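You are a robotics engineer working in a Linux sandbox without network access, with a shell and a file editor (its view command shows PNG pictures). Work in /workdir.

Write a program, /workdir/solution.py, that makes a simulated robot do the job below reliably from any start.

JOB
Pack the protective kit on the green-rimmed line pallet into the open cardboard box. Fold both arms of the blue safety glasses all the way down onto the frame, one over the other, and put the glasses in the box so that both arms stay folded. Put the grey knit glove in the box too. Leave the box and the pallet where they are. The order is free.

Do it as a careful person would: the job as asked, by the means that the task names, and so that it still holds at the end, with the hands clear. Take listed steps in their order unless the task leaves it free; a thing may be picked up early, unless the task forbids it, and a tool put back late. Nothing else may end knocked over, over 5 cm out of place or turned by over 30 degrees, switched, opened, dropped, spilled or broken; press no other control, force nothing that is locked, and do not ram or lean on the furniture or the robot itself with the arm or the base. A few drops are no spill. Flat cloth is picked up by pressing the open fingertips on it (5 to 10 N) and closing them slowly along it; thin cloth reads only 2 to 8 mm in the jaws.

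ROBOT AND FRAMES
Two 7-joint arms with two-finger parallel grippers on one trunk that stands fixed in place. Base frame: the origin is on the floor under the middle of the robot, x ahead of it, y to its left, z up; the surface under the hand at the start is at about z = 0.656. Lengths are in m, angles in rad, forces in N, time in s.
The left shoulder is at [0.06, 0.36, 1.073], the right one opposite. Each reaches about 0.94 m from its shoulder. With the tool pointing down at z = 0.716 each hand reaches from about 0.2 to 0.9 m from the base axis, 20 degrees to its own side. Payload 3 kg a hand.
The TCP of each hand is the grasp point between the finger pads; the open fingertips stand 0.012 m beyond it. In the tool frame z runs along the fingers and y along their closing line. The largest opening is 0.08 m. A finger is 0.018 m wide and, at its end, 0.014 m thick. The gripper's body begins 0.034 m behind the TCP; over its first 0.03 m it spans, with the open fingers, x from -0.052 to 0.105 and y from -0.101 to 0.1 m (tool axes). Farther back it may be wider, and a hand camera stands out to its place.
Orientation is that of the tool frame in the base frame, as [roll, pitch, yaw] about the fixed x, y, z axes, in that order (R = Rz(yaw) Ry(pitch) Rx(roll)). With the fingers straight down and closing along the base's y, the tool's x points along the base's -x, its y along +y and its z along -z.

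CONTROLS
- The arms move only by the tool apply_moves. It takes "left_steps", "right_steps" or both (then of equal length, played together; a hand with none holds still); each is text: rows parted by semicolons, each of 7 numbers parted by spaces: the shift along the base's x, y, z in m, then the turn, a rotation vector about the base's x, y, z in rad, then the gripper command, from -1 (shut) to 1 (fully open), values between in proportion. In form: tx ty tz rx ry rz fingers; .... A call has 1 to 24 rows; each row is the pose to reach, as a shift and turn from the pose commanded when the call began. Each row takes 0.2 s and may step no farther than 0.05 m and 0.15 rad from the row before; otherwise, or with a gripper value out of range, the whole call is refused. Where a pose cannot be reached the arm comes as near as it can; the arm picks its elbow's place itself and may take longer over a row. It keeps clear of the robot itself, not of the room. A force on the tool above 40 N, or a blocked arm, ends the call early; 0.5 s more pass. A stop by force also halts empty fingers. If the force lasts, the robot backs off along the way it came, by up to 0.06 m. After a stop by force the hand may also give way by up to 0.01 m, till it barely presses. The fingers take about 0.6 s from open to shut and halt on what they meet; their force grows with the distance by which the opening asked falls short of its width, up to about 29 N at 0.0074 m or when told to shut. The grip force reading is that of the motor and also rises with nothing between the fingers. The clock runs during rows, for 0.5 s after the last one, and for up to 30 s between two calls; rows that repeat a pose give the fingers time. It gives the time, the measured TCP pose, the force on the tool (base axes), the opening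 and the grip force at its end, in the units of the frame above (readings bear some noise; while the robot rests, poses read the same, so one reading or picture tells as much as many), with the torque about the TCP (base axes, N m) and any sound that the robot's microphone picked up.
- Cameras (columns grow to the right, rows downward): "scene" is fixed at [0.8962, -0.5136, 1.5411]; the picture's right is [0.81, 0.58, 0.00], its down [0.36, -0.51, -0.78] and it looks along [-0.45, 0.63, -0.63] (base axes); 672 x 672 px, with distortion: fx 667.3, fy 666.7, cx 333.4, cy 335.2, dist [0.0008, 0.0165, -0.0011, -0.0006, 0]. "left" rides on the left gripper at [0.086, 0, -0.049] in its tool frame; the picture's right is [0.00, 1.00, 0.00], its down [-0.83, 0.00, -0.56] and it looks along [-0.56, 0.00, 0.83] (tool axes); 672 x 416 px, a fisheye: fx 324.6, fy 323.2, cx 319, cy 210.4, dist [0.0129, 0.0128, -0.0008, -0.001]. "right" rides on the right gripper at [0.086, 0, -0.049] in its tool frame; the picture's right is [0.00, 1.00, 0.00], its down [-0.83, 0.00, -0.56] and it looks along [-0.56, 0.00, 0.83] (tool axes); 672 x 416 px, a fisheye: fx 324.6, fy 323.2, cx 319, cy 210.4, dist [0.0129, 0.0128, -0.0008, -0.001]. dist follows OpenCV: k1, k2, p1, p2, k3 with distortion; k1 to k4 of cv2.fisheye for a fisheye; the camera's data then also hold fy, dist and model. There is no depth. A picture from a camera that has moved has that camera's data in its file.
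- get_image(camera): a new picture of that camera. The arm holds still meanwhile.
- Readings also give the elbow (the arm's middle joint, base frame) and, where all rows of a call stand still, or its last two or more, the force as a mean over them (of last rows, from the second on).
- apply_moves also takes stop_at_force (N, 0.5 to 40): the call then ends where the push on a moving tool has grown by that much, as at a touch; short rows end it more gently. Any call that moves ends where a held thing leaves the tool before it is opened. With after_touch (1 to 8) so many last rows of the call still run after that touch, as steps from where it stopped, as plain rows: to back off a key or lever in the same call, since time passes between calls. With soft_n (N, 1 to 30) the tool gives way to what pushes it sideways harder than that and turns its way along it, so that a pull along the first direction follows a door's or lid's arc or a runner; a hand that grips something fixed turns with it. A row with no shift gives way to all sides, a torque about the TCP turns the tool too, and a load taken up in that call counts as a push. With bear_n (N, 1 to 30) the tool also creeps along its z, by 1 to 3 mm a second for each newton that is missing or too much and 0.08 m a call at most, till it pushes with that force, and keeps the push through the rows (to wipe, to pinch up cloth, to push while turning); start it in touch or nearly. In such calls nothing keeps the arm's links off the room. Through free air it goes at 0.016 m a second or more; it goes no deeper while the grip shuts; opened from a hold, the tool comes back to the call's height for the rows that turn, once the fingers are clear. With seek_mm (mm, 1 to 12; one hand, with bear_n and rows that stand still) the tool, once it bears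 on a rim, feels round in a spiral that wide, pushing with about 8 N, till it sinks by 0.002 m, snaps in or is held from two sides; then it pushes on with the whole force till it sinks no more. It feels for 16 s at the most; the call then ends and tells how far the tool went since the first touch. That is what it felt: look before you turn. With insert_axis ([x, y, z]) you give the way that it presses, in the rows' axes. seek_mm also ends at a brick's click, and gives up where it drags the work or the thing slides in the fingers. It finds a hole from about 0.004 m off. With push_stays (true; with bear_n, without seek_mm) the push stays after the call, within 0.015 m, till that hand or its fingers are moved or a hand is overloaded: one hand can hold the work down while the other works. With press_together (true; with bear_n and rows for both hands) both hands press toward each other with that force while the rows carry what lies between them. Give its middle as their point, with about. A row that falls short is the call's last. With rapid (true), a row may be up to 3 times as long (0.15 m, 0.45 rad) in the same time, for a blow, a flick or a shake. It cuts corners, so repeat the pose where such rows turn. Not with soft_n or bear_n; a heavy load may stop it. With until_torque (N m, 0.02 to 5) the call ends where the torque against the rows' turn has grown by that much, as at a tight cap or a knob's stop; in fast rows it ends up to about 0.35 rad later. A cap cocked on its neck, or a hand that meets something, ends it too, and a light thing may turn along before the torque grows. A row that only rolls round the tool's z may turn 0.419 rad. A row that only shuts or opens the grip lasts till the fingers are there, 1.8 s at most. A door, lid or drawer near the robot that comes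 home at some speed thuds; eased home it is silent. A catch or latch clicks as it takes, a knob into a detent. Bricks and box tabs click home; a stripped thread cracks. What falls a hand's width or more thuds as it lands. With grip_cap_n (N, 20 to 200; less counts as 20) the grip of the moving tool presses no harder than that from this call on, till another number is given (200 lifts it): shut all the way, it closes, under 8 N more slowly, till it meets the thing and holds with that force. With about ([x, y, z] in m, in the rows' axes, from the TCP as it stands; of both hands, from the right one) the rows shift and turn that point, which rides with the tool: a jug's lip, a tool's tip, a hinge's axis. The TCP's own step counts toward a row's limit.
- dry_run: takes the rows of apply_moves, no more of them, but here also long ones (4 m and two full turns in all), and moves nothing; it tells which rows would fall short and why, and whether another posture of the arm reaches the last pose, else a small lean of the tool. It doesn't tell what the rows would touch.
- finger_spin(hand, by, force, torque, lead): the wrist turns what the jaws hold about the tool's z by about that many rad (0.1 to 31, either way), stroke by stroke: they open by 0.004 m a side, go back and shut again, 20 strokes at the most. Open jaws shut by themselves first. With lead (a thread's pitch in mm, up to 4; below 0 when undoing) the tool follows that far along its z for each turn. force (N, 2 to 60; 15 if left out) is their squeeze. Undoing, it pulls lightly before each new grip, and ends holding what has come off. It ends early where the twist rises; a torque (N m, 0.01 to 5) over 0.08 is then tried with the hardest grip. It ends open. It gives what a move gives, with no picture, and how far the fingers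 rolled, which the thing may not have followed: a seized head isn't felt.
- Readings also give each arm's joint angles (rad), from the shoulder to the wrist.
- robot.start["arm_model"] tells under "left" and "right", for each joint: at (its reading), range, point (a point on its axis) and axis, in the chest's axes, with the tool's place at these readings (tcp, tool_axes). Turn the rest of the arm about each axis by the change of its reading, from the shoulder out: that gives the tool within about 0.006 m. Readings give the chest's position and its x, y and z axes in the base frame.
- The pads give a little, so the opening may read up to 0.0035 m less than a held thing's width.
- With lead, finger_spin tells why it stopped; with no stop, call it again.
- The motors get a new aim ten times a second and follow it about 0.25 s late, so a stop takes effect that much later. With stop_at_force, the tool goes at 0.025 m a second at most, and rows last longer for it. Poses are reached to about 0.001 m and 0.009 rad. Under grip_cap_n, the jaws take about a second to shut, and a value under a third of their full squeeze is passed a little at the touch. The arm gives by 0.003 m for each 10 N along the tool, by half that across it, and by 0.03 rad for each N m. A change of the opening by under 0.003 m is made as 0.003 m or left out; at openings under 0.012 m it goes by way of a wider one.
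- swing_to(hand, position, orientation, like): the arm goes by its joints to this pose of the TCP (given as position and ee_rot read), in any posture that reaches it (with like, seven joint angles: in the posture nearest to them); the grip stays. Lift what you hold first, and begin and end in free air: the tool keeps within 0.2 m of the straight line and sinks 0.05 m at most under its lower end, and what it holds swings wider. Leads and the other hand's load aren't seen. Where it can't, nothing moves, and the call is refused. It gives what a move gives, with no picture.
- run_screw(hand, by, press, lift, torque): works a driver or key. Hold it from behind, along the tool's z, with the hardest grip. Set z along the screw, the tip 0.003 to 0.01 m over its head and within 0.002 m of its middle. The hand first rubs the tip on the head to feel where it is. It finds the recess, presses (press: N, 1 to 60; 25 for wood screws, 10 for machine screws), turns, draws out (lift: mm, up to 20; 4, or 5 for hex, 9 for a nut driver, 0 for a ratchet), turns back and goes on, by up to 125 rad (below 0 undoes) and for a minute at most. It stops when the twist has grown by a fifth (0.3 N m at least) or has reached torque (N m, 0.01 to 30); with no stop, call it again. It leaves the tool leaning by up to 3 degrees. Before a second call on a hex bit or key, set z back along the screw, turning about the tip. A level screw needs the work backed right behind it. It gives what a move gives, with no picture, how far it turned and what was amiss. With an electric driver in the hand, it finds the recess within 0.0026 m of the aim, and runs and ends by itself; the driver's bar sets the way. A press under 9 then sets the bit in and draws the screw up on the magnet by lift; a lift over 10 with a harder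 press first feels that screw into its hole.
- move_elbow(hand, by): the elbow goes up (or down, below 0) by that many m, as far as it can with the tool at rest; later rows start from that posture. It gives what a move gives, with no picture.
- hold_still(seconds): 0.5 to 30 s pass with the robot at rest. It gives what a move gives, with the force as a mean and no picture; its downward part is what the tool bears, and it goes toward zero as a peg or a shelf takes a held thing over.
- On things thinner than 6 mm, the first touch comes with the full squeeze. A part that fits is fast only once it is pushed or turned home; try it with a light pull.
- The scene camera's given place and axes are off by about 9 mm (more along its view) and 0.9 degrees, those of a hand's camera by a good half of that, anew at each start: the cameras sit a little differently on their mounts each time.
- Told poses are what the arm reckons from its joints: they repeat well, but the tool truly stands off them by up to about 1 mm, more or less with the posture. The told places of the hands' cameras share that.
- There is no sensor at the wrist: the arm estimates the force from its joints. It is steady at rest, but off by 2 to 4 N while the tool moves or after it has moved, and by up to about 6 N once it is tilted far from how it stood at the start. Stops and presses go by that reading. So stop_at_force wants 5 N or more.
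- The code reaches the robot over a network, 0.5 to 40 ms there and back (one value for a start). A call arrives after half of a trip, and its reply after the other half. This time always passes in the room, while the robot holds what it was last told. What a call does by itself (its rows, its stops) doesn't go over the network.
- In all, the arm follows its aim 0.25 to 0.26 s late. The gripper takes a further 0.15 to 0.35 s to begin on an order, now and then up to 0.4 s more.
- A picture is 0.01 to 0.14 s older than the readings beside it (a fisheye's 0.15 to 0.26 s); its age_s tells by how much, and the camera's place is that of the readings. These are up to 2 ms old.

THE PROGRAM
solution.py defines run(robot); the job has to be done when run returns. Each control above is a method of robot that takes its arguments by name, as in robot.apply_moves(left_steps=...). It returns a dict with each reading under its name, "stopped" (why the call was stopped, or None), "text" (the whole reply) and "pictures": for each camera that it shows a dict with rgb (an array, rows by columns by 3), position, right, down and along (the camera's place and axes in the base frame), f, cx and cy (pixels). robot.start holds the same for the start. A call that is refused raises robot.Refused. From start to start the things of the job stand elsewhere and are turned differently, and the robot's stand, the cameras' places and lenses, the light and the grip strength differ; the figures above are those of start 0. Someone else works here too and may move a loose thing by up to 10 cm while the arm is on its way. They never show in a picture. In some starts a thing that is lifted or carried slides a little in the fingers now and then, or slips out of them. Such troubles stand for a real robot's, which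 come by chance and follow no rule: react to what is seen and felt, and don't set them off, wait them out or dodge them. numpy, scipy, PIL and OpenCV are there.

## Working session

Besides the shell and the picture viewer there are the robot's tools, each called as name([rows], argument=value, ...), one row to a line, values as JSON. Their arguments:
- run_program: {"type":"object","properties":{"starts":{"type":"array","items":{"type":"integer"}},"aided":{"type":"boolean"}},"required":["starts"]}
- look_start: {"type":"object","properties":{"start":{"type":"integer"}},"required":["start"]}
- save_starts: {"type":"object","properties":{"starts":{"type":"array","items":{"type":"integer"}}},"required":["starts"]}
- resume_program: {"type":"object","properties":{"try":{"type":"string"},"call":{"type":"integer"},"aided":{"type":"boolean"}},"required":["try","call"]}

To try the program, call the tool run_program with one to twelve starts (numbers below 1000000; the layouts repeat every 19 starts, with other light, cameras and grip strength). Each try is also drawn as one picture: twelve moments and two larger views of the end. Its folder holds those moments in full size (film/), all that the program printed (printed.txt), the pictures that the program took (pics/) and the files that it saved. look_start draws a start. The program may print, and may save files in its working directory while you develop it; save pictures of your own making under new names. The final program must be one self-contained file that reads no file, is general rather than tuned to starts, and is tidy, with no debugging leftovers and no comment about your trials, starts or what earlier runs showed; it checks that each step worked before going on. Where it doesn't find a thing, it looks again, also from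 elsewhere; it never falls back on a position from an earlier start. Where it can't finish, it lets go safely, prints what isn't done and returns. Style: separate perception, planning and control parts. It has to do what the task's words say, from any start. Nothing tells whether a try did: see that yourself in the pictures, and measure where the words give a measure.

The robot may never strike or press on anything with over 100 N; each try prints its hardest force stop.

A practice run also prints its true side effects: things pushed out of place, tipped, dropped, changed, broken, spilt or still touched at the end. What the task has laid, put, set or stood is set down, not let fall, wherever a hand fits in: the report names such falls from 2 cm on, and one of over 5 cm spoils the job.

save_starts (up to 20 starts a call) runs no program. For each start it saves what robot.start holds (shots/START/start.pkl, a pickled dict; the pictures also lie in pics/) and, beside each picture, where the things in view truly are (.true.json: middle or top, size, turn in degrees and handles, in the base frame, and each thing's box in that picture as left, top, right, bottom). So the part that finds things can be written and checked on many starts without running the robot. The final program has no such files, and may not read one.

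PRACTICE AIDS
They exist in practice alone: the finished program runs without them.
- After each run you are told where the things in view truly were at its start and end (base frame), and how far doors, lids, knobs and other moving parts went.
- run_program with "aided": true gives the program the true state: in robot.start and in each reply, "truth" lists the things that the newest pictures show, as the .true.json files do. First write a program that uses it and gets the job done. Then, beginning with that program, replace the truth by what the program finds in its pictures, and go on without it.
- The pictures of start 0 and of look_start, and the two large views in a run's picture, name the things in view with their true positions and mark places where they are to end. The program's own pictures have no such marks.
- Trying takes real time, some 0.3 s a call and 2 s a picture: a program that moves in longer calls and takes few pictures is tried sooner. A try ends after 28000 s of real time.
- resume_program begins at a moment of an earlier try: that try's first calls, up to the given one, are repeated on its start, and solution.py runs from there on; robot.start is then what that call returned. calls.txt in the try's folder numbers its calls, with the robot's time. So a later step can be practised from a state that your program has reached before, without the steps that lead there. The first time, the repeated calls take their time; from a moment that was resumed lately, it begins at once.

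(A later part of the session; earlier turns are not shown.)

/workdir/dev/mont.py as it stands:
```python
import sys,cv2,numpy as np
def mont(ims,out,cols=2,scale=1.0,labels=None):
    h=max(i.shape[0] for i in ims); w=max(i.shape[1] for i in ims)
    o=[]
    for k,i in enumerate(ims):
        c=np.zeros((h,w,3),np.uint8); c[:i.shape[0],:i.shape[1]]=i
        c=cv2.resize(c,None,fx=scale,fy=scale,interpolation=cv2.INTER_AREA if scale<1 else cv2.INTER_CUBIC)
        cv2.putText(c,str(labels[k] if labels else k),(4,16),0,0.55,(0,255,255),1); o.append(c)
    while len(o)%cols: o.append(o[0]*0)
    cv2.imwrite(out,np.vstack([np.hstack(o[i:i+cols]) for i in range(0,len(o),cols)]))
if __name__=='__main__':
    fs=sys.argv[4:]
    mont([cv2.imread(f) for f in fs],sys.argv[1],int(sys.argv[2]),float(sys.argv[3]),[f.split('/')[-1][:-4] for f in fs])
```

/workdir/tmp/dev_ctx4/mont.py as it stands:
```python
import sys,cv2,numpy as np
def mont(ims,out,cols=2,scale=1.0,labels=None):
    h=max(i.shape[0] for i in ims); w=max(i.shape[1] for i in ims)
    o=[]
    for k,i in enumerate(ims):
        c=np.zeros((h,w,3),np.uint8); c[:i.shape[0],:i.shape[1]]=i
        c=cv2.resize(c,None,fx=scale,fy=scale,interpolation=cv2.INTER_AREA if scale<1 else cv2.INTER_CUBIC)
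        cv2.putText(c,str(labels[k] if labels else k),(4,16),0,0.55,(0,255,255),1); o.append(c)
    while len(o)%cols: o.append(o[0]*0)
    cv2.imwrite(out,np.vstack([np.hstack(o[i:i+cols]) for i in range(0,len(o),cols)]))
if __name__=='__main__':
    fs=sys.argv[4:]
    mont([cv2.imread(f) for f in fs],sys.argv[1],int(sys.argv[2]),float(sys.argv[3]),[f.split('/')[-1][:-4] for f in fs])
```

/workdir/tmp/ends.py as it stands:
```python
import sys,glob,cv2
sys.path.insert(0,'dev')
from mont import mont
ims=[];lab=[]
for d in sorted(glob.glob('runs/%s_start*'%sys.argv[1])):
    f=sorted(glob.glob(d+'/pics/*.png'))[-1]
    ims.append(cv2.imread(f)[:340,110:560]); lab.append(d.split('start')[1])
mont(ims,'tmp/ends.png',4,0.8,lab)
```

View /workdir/tmp/ends.png

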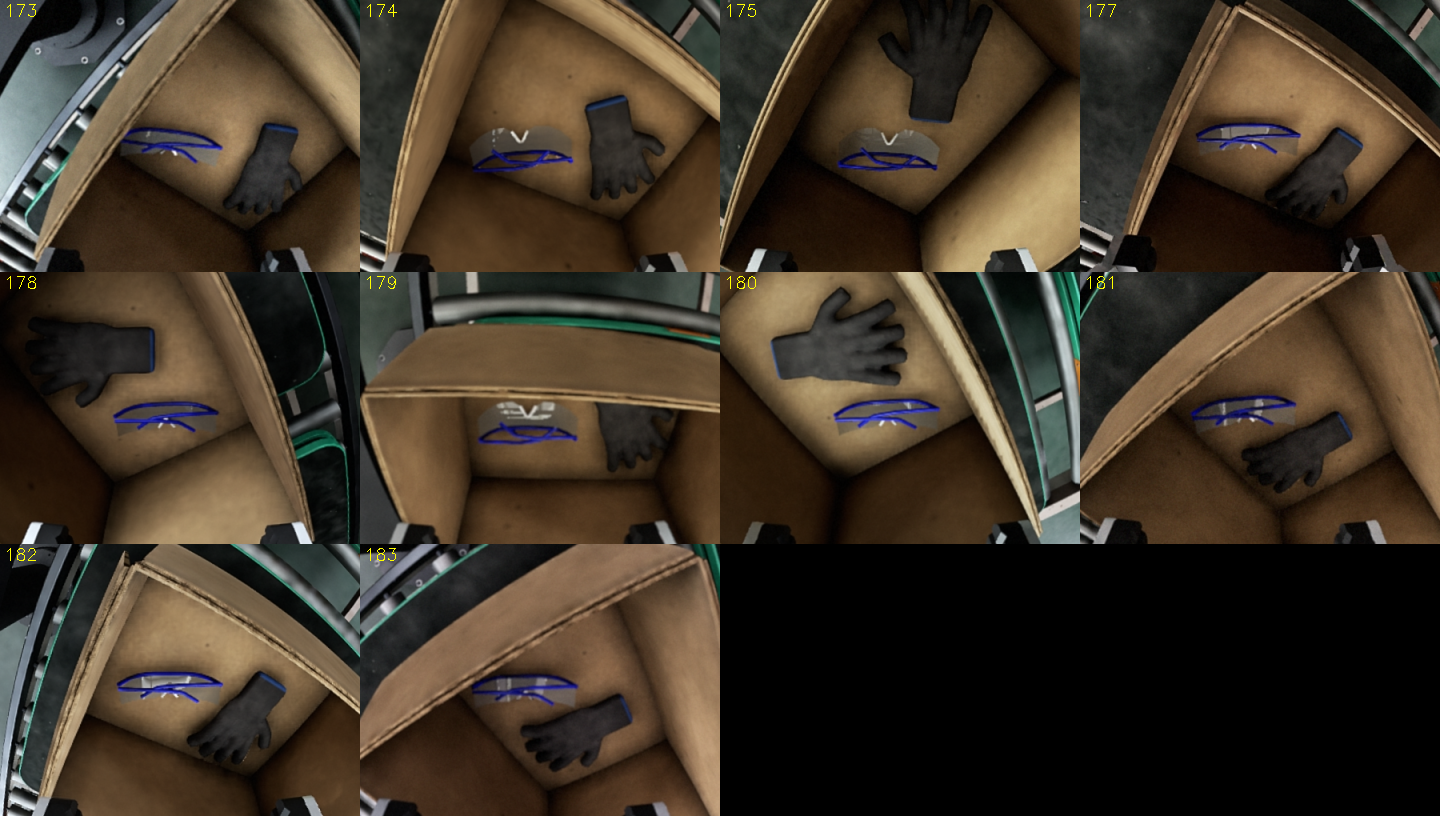

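run_program(starts=[184,185,186,187,188,189,190,191,214], aided=false)

```text
start 184: the program ran to its end; ended at 222 s after 130 calls; force stops 0; side effects: none; picture: runs/052_start184/film.png
truly, at the start (base frame, m): glasses left arm middle [0.459, -0.26, 0.82], turned to 0.0 degrees (shut 0.0, open 88.0); glasses right arm middle [0.507, -0.124, 0.82], turned to 0.0 degrees (shut 0.0, open 88.0); safety glasses middle [0.497, -0.198, 0.74], turned 67.0 degrees; open carton top [0.663, 0.19, 0.726], turned -155.0 degrees; knit glove middle [0.688, -0.153, 0.733]; open cardboard box middle [0.66, 0.192, 0.84], turned -155.0 degrees
truly, at the end (base frame, m): glasses left arm middle [0.756, 0.264, 0.769], turned to 88.0 degrees (shut 0.0, open 88.0); glasses right arm middle [0.762, 0.238, 0.769], turned to 88.0 degrees (shut 0.0, open 88.0); safety glasses middle [0.744, 0.253, 0.746], turned -97.0 degrees; open carton top [0.663, 0.19, 0.726], turned -155.0 degrees; knit glove middle [0.647, 0.151, 0.739]; open cardboard box middle [0.66, 0.192, 0.84], turned -155.0 degrees
truly, parts that move: glasses left arm turns from 0 (shut) to 88 (open) degrees: 0 at the start, 0 to 88 on the way, 88 at the end; glasses right arm turns from 0 (shut) to 88 (open) degrees: 0 at the start, 0 to 88 on the way, 88 at the end; first pallet turntable turns from 0 (shut) to 360 (open) degrees: 0 at the start, 0 to 0 on the way, 0 at the end; conveyor roller turns from 0 (shut) to 360 (open) degrees: 0 at the start, 0 to 0 on the way, 0 at the end; conveyor roller turns from 0 (shut) to 360 (open) degrees: 0 at the start, 0 to 0 on the way, 0 at the end; conveyor roller turns from 0 (shut) to 360 (open) degrees: 0 at the start, 0 to 0 on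 the way, 0 at the end; conveyor roller turns from 0 (shut) to 360 (open) degrees: 0 at the start, 0 to 0 on the way, 0 at the end; conveyor roller turns from 0 (shut) to 360 (open) degrees: 0 at the start, 0 to 0 on the way, 0 at the end
The glasses are folded and packed, and so is the glove.

start 185: the program ran to its end; ended at 330 s after 191 calls; force stops 0; side effects: none; picture: runs/052_start185/film.png
truly, at the start (base frame, m): glasses left arm middle [0.567, -0.255, 0.82], turned to 0.0 degrees (shut 0.0, open 88.0); glasses right arm middle [0.424, -0.269, 0.82], turned to 0.0 degrees (shut 0.0, open 88.0); safety glasses middle [0.495, -0.247, 0.74], turned -177.0 degrees; open carton top [0.482, 0.121, 0.726], turned -168.0 degrees; knit glove middle [0.688, -0.203, 0.733]; open cardboard box middle [0.479, 0.123, 0.84], turned -168.0 degrees
truly, at the end (base frame, m): glasses left arm middle [0.417, 0.099, 0.769], turned to 88.0 degrees (shut 0.0, open 88.0); glasses right arm middle [0.394, 0.086, 0.769], turned to 88.0 degrees (shut 0.0, open 88.0); safety glasses middle [0.402, 0.107, 0.746], turned -167.0 degrees; open carton top [0.482, 0.121, 0.726], turned -168.0 degrees; knit glove middle [0.57, 0.132, 0.739]; open cardboard box middle [0.479, 0.123, 0.84], turned -168.0 degrees
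truly, parts that move: glasses left arm turns from 0 (shut) to 88 (open) degrees: 0 at the start, 0 to 88 on the way, 88 at the end; glasses right arm turns from 0 (shut) to 88 (open) degrees: 0 at the start, 0 to 88 on the way, 88 at the end; conveyor roller turns from 0 (shut) to 360 (open) degrees: 0 at the start, 0 to 0.1 on the way, 0.1 at the end; first pallet turntable turns from 0 (shut) to 360 (open) degrees: 0 at the start, 0 to 0 on the way, 0 at the end; conveyor roller turns from 0 (shut) to 360 (open) degrees: 0 at the start, 0 to 0.1 on the way, 0.1 at the end; conveyor roller turns from 0 (shut) to 360 (open) degrees: 0 at the start, 0 to 0.1 on the way, 0.1 at the end; conveyor roller turns from 0 (shut) to 360 (open) degrees: 0 at the start, 0 to 0.1 on the way, 0.1 at the end; conveyor roller turns from 0 (shut) to 360 (open) degrees: 0 at the start, 0 to 0 on the way, 0 at the end
Looking again: the right hand stopped in row 5 (right hand): the held thing left the tool.
The glasses are folded and packed, and so is the glove.

start 186: the program ran to its end; ended at 221 s after 130 calls; force stops 0; side effects: none; picture: runs/052_start186/film.png
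truly, at the start (base frame, m): glasses left arm middle [0.428, -0.044, 0.82], turned to 0.0 degrees (shut 0.0, open 88.0); glasses right arm middle [0.359, 0.081, 0.82], turned to 0.0 degrees (shut 0.0, open 88.0); safety glasses middle [0.407, 0.025, 0.74], turned 116.0 degrees; open carton top [0.724, 0.112, 0.726], turned -163.0 degrees; knit glove middle [0.738, -0.203, 0.733]; open cardboard box middle [0.721, 0.114, 0.84], turned -163.0 degrees
truly, at the end (base frame, m): glasses left arm middle [0.801, 0.151, 0.769], turned to 88.0 degrees (shut 0.0, open 88.0); glasses right arm middle [0.799, 0.177, 0.769], turned to 88.0 degrees (shut 0.0, open 88.0); safety glasses middle [0.815, 0.161, 0.746], turned 78.0 degrees; open carton top [0.724, 0.112, 0.726], turned -163.0 degrees; knit glove middle [0.703, 0.073, 0.739]; open cardboard box middle [0.721, 0.114, 0.84], turned -163.0 degrees; second core drill carriage lock middle [0.604, 0.808, 1.094], turned to 0.0 degrees (shut 0.0, open 180.0)
truly, parts that move: glasses left arm turns from 0 (shut) to 88 (open) degrees: 0 at the start, 0 to 88 on the way, 88 at the end; glasses right arm turns from 0 (shut) to 88 (open) degrees: 0 at the start, 0 to 88 on the way, 88 at the end; second core drill carriage lock turns from 0 (shut) to 180 (open) degrees: 0 at the start, 0 to 0 on the way, 0 at the end; first pallet turntable turns from 0 (shut) to 360 (open) degrees: 0 at the start, 0 to 0 on the way, 0 at the end; conveyor roller turns from 0 (shut) to 360 (open) degrees: 0 at the start, 0 to 0.1 on the way, 0.1 at the end; conveyor roller turns from 0 (shut) to 360 (open) degrees: 0 at the start, 0 to 0.1 on the way, 0.1 at the end; conveyor roller turns from 0 (shut) to 360 (open) degrees: 0 at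 the start, 0 to 0.4 on the way, 0.4 at the end; conveyor roller turns from 0 (shut) to 360 (open) degrees: 0 at the start, 0 to 0 on the way, 0 at the end
The glasses are folded and packed, and so is the glove.

start 187: the program ran to its end; ended at 225 s after 123 calls; force stops 0; side effects: none; picture: runs/052_start187/film.png
truly, at the start (base frame, m): glasses left arm middle [0.382, -0.093, 0.82], turned to 0.0 degrees (shut 0.0, open 88.0); glasses right arm middle [0.521, -0.054, 0.82], turned to 0.0 degrees (shut 0.0, open 88.0); safety glasses middle [0.455, -0.088, 0.74], turned 13.0 degrees; open carton top [0.507, 0.285, 0.726], turned -1.0 degrees; knit glove middle [0.688, -0.103, 0.733]; open cardboard box middle [0.509, 0.282, 0.84], turned -1.0 degrees
truly, at the end (base frame, m): glasses left arm middle [0.442, 0.253, 0.769], turned to 88.0 degrees (shut 0.0, open 88.0); glasses right arm middle [0.436, 0.227, 0.769], turned to 88.0 degrees (shut 0.0, open 88.0); safety glasses middle [0.425, 0.247, 0.746], turned -120.0 degrees; open carton top [0.507, 0.285, 0.726], turned -1.0 degrees; knit glove middle [0.548, 0.277, 0.739]; open cardboard box middle [0.509, 0.282, 0.84], turned -1.0 degrees
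truly, parts that move: glasses left arm turns from 0 (shut) to 88 (open) degrees: 0 at the start, 0 to 88 on the way, 88 at the end; glasses right arm turns from 0 (shut) to 88 (open) degrees: 0 at the start, 0 to 88 on the way, 88 at the end; first pallet turntable turns from 0 (shut) to 360 (open) degrees: 0 at the start, 0 to 0 on the way, 0 at the end; conveyor roller turns from 0 (shut) to 360 (open) degrees: 0 at the start, 0 to 0 on the way, 0 at the end; conveyor roller turns from 0 (shut) to 360 (open) degrees: 0 at the start, 0 to 0 on the way, 0 at the end; conveyor roller turns from 0 (shut) to 360 (open) degrees: 0 at the start, 0 to 0.1 on the way, 0 at the end; conveyor roller turns from 0 (shut) to 360 (open) degrees: 0 at the start, 0 to 0 on the way, 0 at the end; conveyor roller turns from 0 (shut) to 360 (open) degrees: 0 at the start, 0 to 0 on the way, 0 at the end
The glasses are folded and packed, and so is the glove.

start 188: the program ran to its end; ended at 291 s after 169 calls; force stops 0; side effects: none; picture: runs/052_start188/film.png
truly, at the start (base frame, m): glasses left arm middle [0.324, -0.058, 0.82], turned to 0.0 degrees (shut 0.0, open 88.0); glasses right arm middle [0.467, -0.04, 0.82], turned to 0.0 degrees (shut 0.0, open 88.0); safety glasses middle [0.396, -0.064, 0.74], turned 4.0 degrees; open carton top [0.661, 0.185, 0.726], turned -177.0 degrees; knit glove middle [0.688, -0.153, 0.733]; open cardboard box middle [0.659, 0.188, 0.84], turned -177.0 degrees
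truly, at the end (base frame, m): glasses left arm middle [0.599, 0.141, 0.769], turned to 88.0 degrees (shut 0.0, open 88.0); glasses right arm middle [0.583, 0.12, 0.769], turned to 88.0 degrees (shut 0.0, open 88.0); safety glasses middle [0.582, 0.143, 0.746], turned -145.0 degrees; open carton top [0.661, 0.185, 0.726], turned -177.0 degrees; knit glove middle [0.723, 0.159, 0.739]; open cardboard box middle [0.659, 0.188, 0.84], turned -177.0 degrees
truly, parts that move: glasses left arm turns from 0 (shut) to 88 (open) degrees: 0 at the start, 0 to 88 on the way, 88 at the end; glasses right arm turns from 0 (shut) to 88 (open) degrees: 0 at the start, 0 to 88 on the way, 88 at the end; first pallet turntable turns from 0 (shut) to 360 (open) degrees: 0 at the start, 0 to 0 on the way, 0 at the end; conveyor roller turns from 0 (shut) to 360 (open) degrees: 0 at the start, 0 to 0 on the way, 0 at the end; conveyor roller turns from 0 (shut) to 360 (open) degrees: 0 at the start, 0 to 0 on the way, 0 at the end; conveyor roller turns from 0 (shut) to 360 (open) degrees: 0 at the start, 0 to 0 on the way, 0 at the end; second core drill carriage lock turns from 0 (shut) to 180 (open) degrees: 0 at the start, 0 to 0 on the way, 0 at the end; conveyor roller turns from 0 (shut) to 360 (open) degrees: 0 at the start, 0 to 0 on the way, 0 at the end
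The glasses are folded and packed, and so is the glove.

start 189: the program ran to its end; ended at 278 s after 157 calls; force stops 0; side effects: none; picture: runs/052_start189/film.png
truly, at the start (base frame, m): glasses left arm middle [0.468, -0.085, 0.82], turned to 0.0 degrees (shut 0.0, open 88.0); glasses right arm middle [0.342, -0.016, 0.82], turned to 0.0 degrees (shut 0.0, open 88.0); safety glasses middle [0.413, -0.038, 0.74], turned 148.0 degrees; open carton top [0.741, 0.155, 0.726], turned 100.0 degrees; knit glove middle [0.688, -0.203, 0.733]; open cardboard box middle [0.743, 0.158, 0.84], turned 100.0 degrees
truly, at the end (base frame, m): glasses left arm middle [0.711, 0.235, 0.769], turned to 88.0 degrees (shut 0.0, open 88.0); glasses right arm middle [0.685, 0.236, 0.769], turned to 88.0 degrees (shut 0.0, open 88.0); safety glasses middle [0.703, 0.25, 0.746], turned 161.0 degrees; open carton top [0.741, 0.155, 0.726], turned 100.0 degrees; knit glove middle [0.722, 0.083, 0.739]; open cardboard box middle [0.743, 0.158, 0.84], turned 100.0 degrees
truly, parts that move: glasses left arm turns from 0 (shut) to 88 (open) degrees: 0 at the start, 0 to 88 on the way, 88 at the end; glasses right arm turns from 0 (shut) to 88 (open) degrees: 0 at the start, 0 to 88 on the way, 88 at the end; first pallet turntable turns from 0 (shut) to 360 (open) degrees: 0 at the start, 0 to 0 on the way, -0 at the end; second core drill carriage lock turns from 0 (shut) to 180 (open) degrees: 0 at the start, 0 to 0 on the way, 0 at the end; conveyor roller turns from 0 (shut) to 360 (open) degrees: 0 at the start, 0 to 0.1 on the way, 0.1 at the end; conveyor roller turns from 0 (shut) to 360 (open) degrees: 0 at the start, 0 to 0.1 on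 the way, 0.1 at the end; conveyor roller turns from 0 (shut) to 360 (open) degrees: 0 at the start, 0 to 0.1 on the way, 0.1 at the end; conveyor roller turns from 0 (shut) to 360 (open) degrees: 0 at the start, 0 to 0.1 on the way, 0.1 at the end
The glasses are folded and packed, and so is the glove.

start 190: the program ran to its end; ended at 216 s after 123 calls; force stops 0; side effects: none; picture: runs/052_start190/film.png
truly, at the start (base frame, m): glasses left arm middle [0.454, -0.209, 0.82], turned to 0.0 degrees (shut 0.0, open 88.0); glasses right arm middle [0.487, -0.069, 0.82], turned to 0.0 degrees (shut 0.0, open 88.0); safety glasses middle [0.485, -0.143, 0.74], turned 73.0 degrees; open carton top [0.538, 0.222, 0.726], turned 91.0 degrees; knit glove middle [0.688, -0.103, 0.733]; open cardboard box middle [0.541, 0.224, 0.84], turned 91.0 degrees
truly, at the end (base frame, m): glasses left arm middle [0.501, 0.123, 0.769], turned to 88.0 degrees (shut 0.0, open 88.0); glasses right arm middle [0.519, 0.142, 0.769], turned to 88.0 degrees (shut 0.0, open 88.0); safety glasses middle [0.517, 0.119, 0.746], turned 29.0 degrees; open carton top [0.538, 0.222, 0.726], turned 91.0 degrees; knit glove middle [0.55, 0.284, 0.739]; open cardboard box middle [0.541, 0.224, 0.84], turned 91.0 degrees
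truly, parts that move: glasses left arm turns from 0 (shut) to 88 (open) degrees: 0 at the start, 0 to 88 on the way, 88 at the end; glasses right arm turns from 0 (shut) to 88 (open) degrees: 0 at the start, 0 to 88 on the way, 88 at the end; first pallet turntable turns from 0 (shut) to 360 (open) degrees: 0 at the start, 0 to 0 on the way, 0 at the end; conveyor roller turns from 0 (shut) to 360 (open) degrees: 0 at the start, 0 to 0.1 on the way, 0 at the end; conveyor roller turns from 0 (shut) to 360 (open) degrees: 0 at the start, 0 to 0.1 on the way, 0 at the end; conveyor roller turns from 0 (shut) to 360 (open) degrees: 0 at the start, 0 to 0 on the way, 0 at the end; conveyor roller turns from 0 (shut) to 360 (open) degrees: 0 at the start, 0 to 0.1 on the way, 0 at the end; conveyor roller turns from 0 (shut) to 360 (open) degrees: 0 at the start, 0 to 0 on the way, 0 at the end
The glasses are folded and packed, and so is the glove.

start 191: the program ran to its end; ended at 271 s after 162 calls; force stops 0; side effects: none; picture: runs/052_start191/film.png
truly, at the start (base frame, m): glasses left arm middle [0.467, -0.288, 0.82], turned to 0.0 degrees (shut 0.0, open 88.0); glasses right arm middle [0.534, -0.161, 0.82], turned to 0.0 degrees (shut 0.0, open 88.0); safety glasses middle [0.513, -0.232, 0.74], turned 59.0 degrees; open carton top [0.647, 0.195, 0.726], turned -85.0 degrees; knit glove middle [0.688, -0.153, 0.733]; open cardboard box middle [0.644, 0.193, 0.84], turned -85.0 degrees
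truly, at the end (base frame, m): glasses left arm middle [0.618, 0.095, 0.769], turned to 88.0 degrees (shut 0.0, open 88.0); glasses right arm middle [0.634, 0.115, 0.769], turned to 88.0 degrees (shut 0.0, open 88.0); safety glasses middle [0.634, 0.092, 0.746], turned 33.0 degrees; open carton top [0.647, 0.195, 0.726], turned -85.0 degrees; knit glove middle [0.609, 0.256, 0.739]; open cardboard box middle [0.644, 0.193, 0.84], turned -85.0 degrees; second core drill carriage lock middle [0.554, 0.858, 1.094], turned to 0.0 degrees (shut 0.0, open 180.0)
truly, parts that move: glasses left arm turns from 0 (shut) to 88 (open) degrees: 0 at the start, 0 to 88 on the way, 88 at the end; glasses right arm turns from 0 (shut) to 88 (open) degrees: 0 at the start, 0 to 88 on the way, 88 at the end; second core drill carriage lock turns from 0 (shut) to 180 (open) degrees: 0 at the start, 0 to 0 on the way, 0 at the end; first pallet turntable turns from 0 (shut) to 360 (open) degrees: 0 at the start, 0 to 0 on the way, 0 at the end; conveyor roller turns from 0 (shut) to 360 (open) degrees: 0 at the start, 0 to 0 on the way, 0 at the end; conveyor roller turns from 0 (shut) to 360 (open) degrees: 0 at the start, 0 to 0 on the way, 0 at the end; conveyor roller turns from 0 (shut) to 360 (open) degrees: 0 at the start, 0 to 0 on the way, 0 at the end; conveyor roller turns from 0 (shut) to 360 (open) degrees: 0 at the start, 0 to 0 on the way, 0 at the end
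The glasses are folded and packed, and so is the glove.

start 214: the program ran to its end; ended at 296 s after 174 calls; force stops 0; side effects: none; picture: runs/052_start214/film.png
truly, at the start (base frame, m): glasses left arm middle [0.622, -0.096, 0.82], turned to 0.0 degrees (shut 0.0, open 88.0); glasses right arm middle [0.485, -0.139, 0.82], turned to 0.0 degrees (shut 0.0, open 88.0); safety glasses middle [0.55, -0.103, 0.74], turned -166.0 degrees; open carton top [0.59, 0.152, 0.726], turned 168.0 degrees; knit glove middle [0.738, -0.153, 0.733]; open cardboard box middle [0.589, 0.155, 0.84], turned 168.0 degrees
truly, at the end (base frame, m): glasses left arm middle [0.509, 0.124, 0.769], turned to 88.0 degrees (shut 0.0, open 88.0); glasses right arm middle [0.521, 0.147, 0.769], turned to 88.0 degrees (shut 0.0, open 88.0); safety glasses middle [0.526, 0.125, 0.746], turned 47.0 degrees; open carton top [0.59, 0.152, 0.726], turned 168.0 degrees; knit glove middle [0.65, 0.133, 0.739]; open cardboard box middle [0.589, 0.155, 0.84], turned 168.0 degrees
truly, parts that move: glasses left arm turns from 0 (shut) to 88 (open) degrees: 0 at the start, 0 to 88 on the way, 88 at the end; glasses right arm turns from 0 (shut) to 88 (open) degrees: 0 at the start, 0 to 88 on the way, 88 at the end; first pallet turntable turns from 0 (shut) to 360 (open) degrees: 0 at the start, 0 to 0 on the way, 0 at the end; conveyor roller turns from 0 (shut) to 360 (open) degrees: 0 at the start, 0 to 0.1 on the way, 0.1 at the end; conveyor roller turns from 0 (shut) to 360 (open) degrees: 0 at the start, 0 to 0.1 on the way, 0.1 at the end; conveyor roller turns from 0 (shut) to 360 (open) degrees: 0 at the start, 0 to 0.1 on the way, 0.1 at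 the end; conveyor roller turns from 0 (shut) to 360 (open) degrees: 0 at the start, 0 to 0.1 on the way, 0.1 at the end; conveyor roller turns from 0 (shut) to 360 (open) degrees: 0 at the start, 0 to 0.1 on the way, 0.1 at the end
The glasses are folded and packed, and so is the glove.
```

```bash
cd /workdir && python tmp/ends.py 052; cmp solution.py final_v5.py.txt && cmp solution.py runs/052_start214/solution.py && echo same
```

```text
same
```

View /workdir/tmp/ends.png

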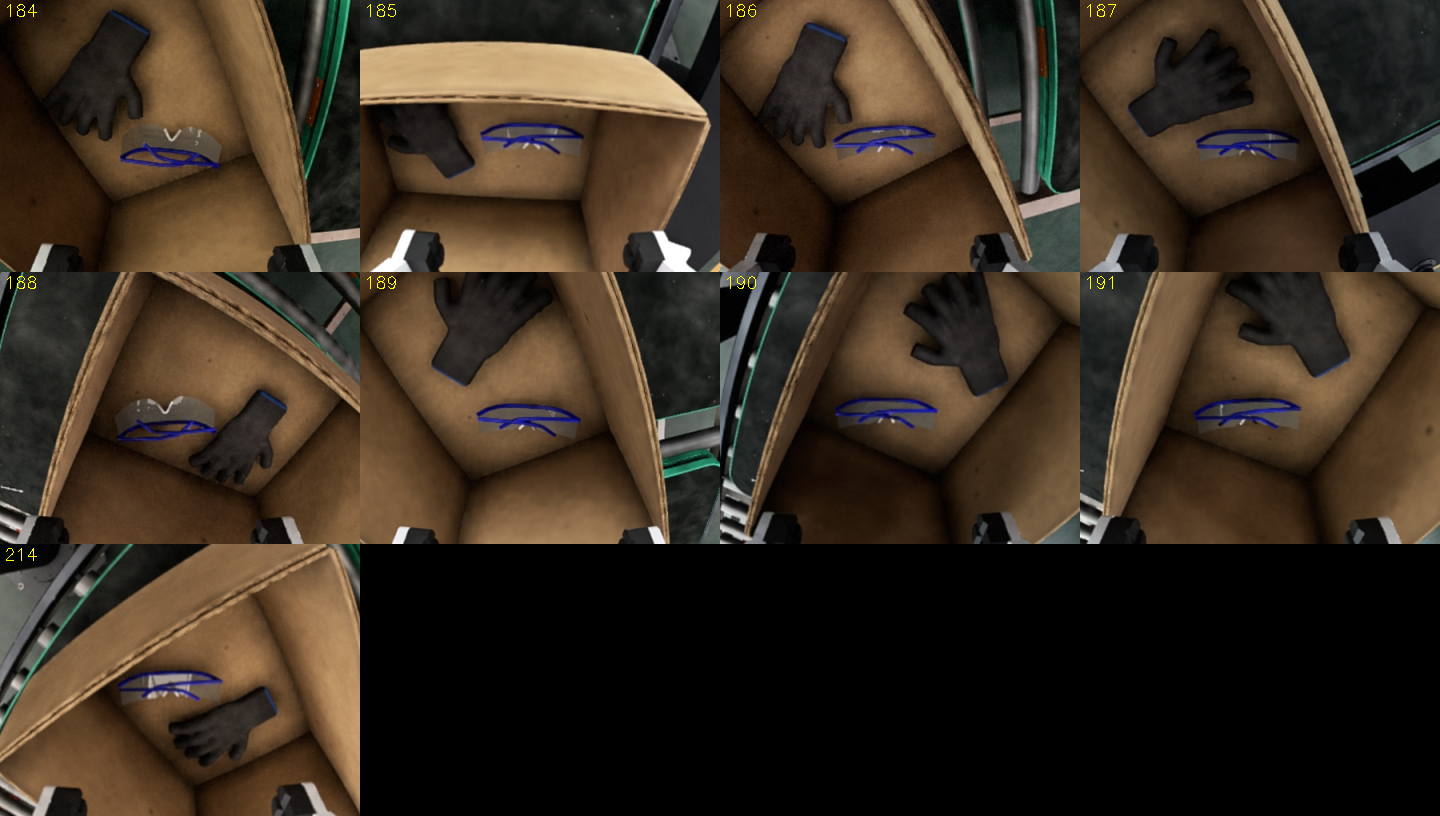

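View /workdir/runs/052_start185/film.png

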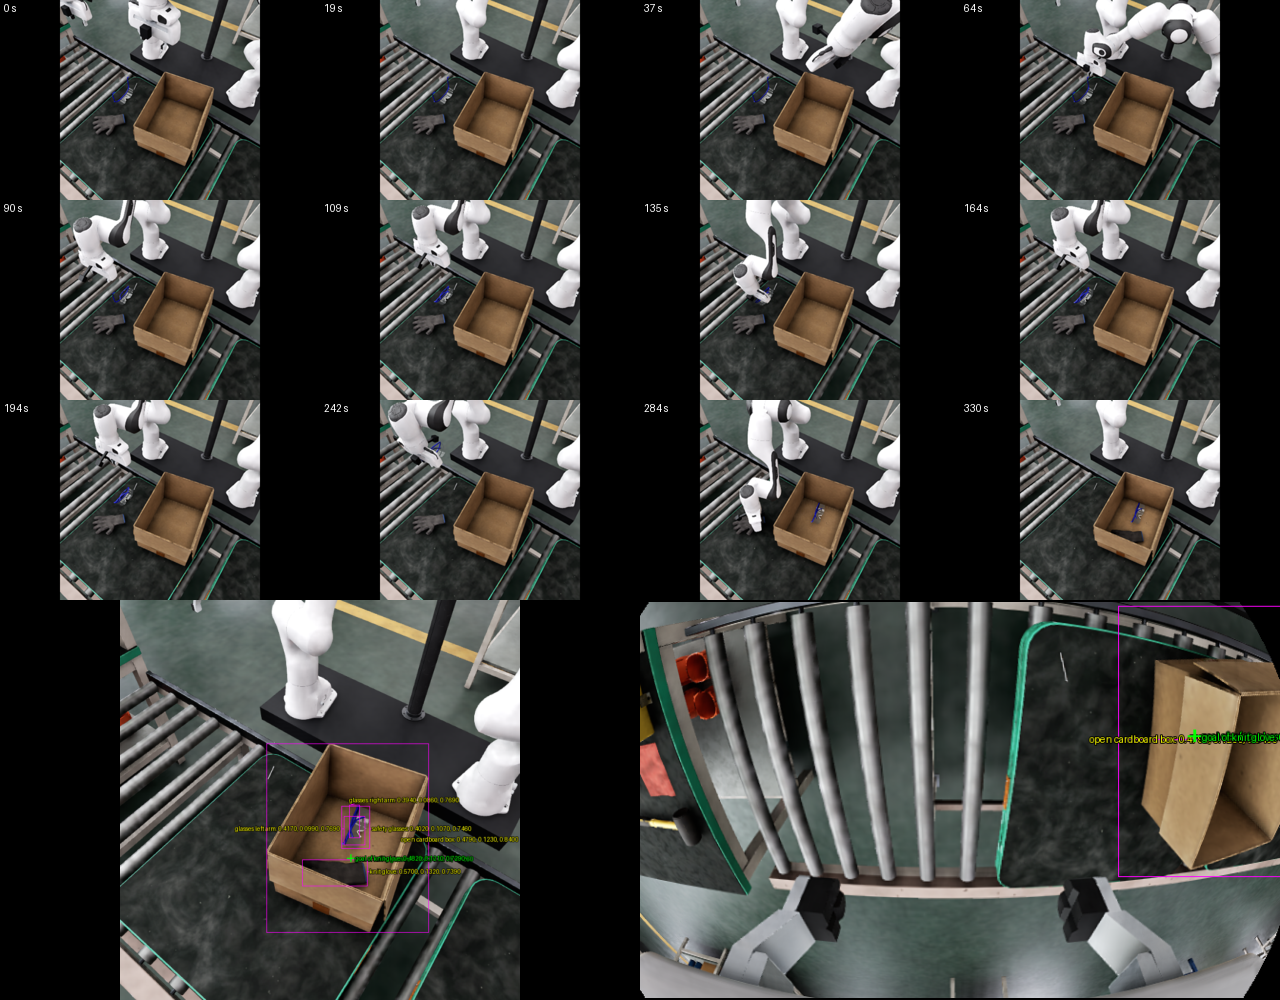

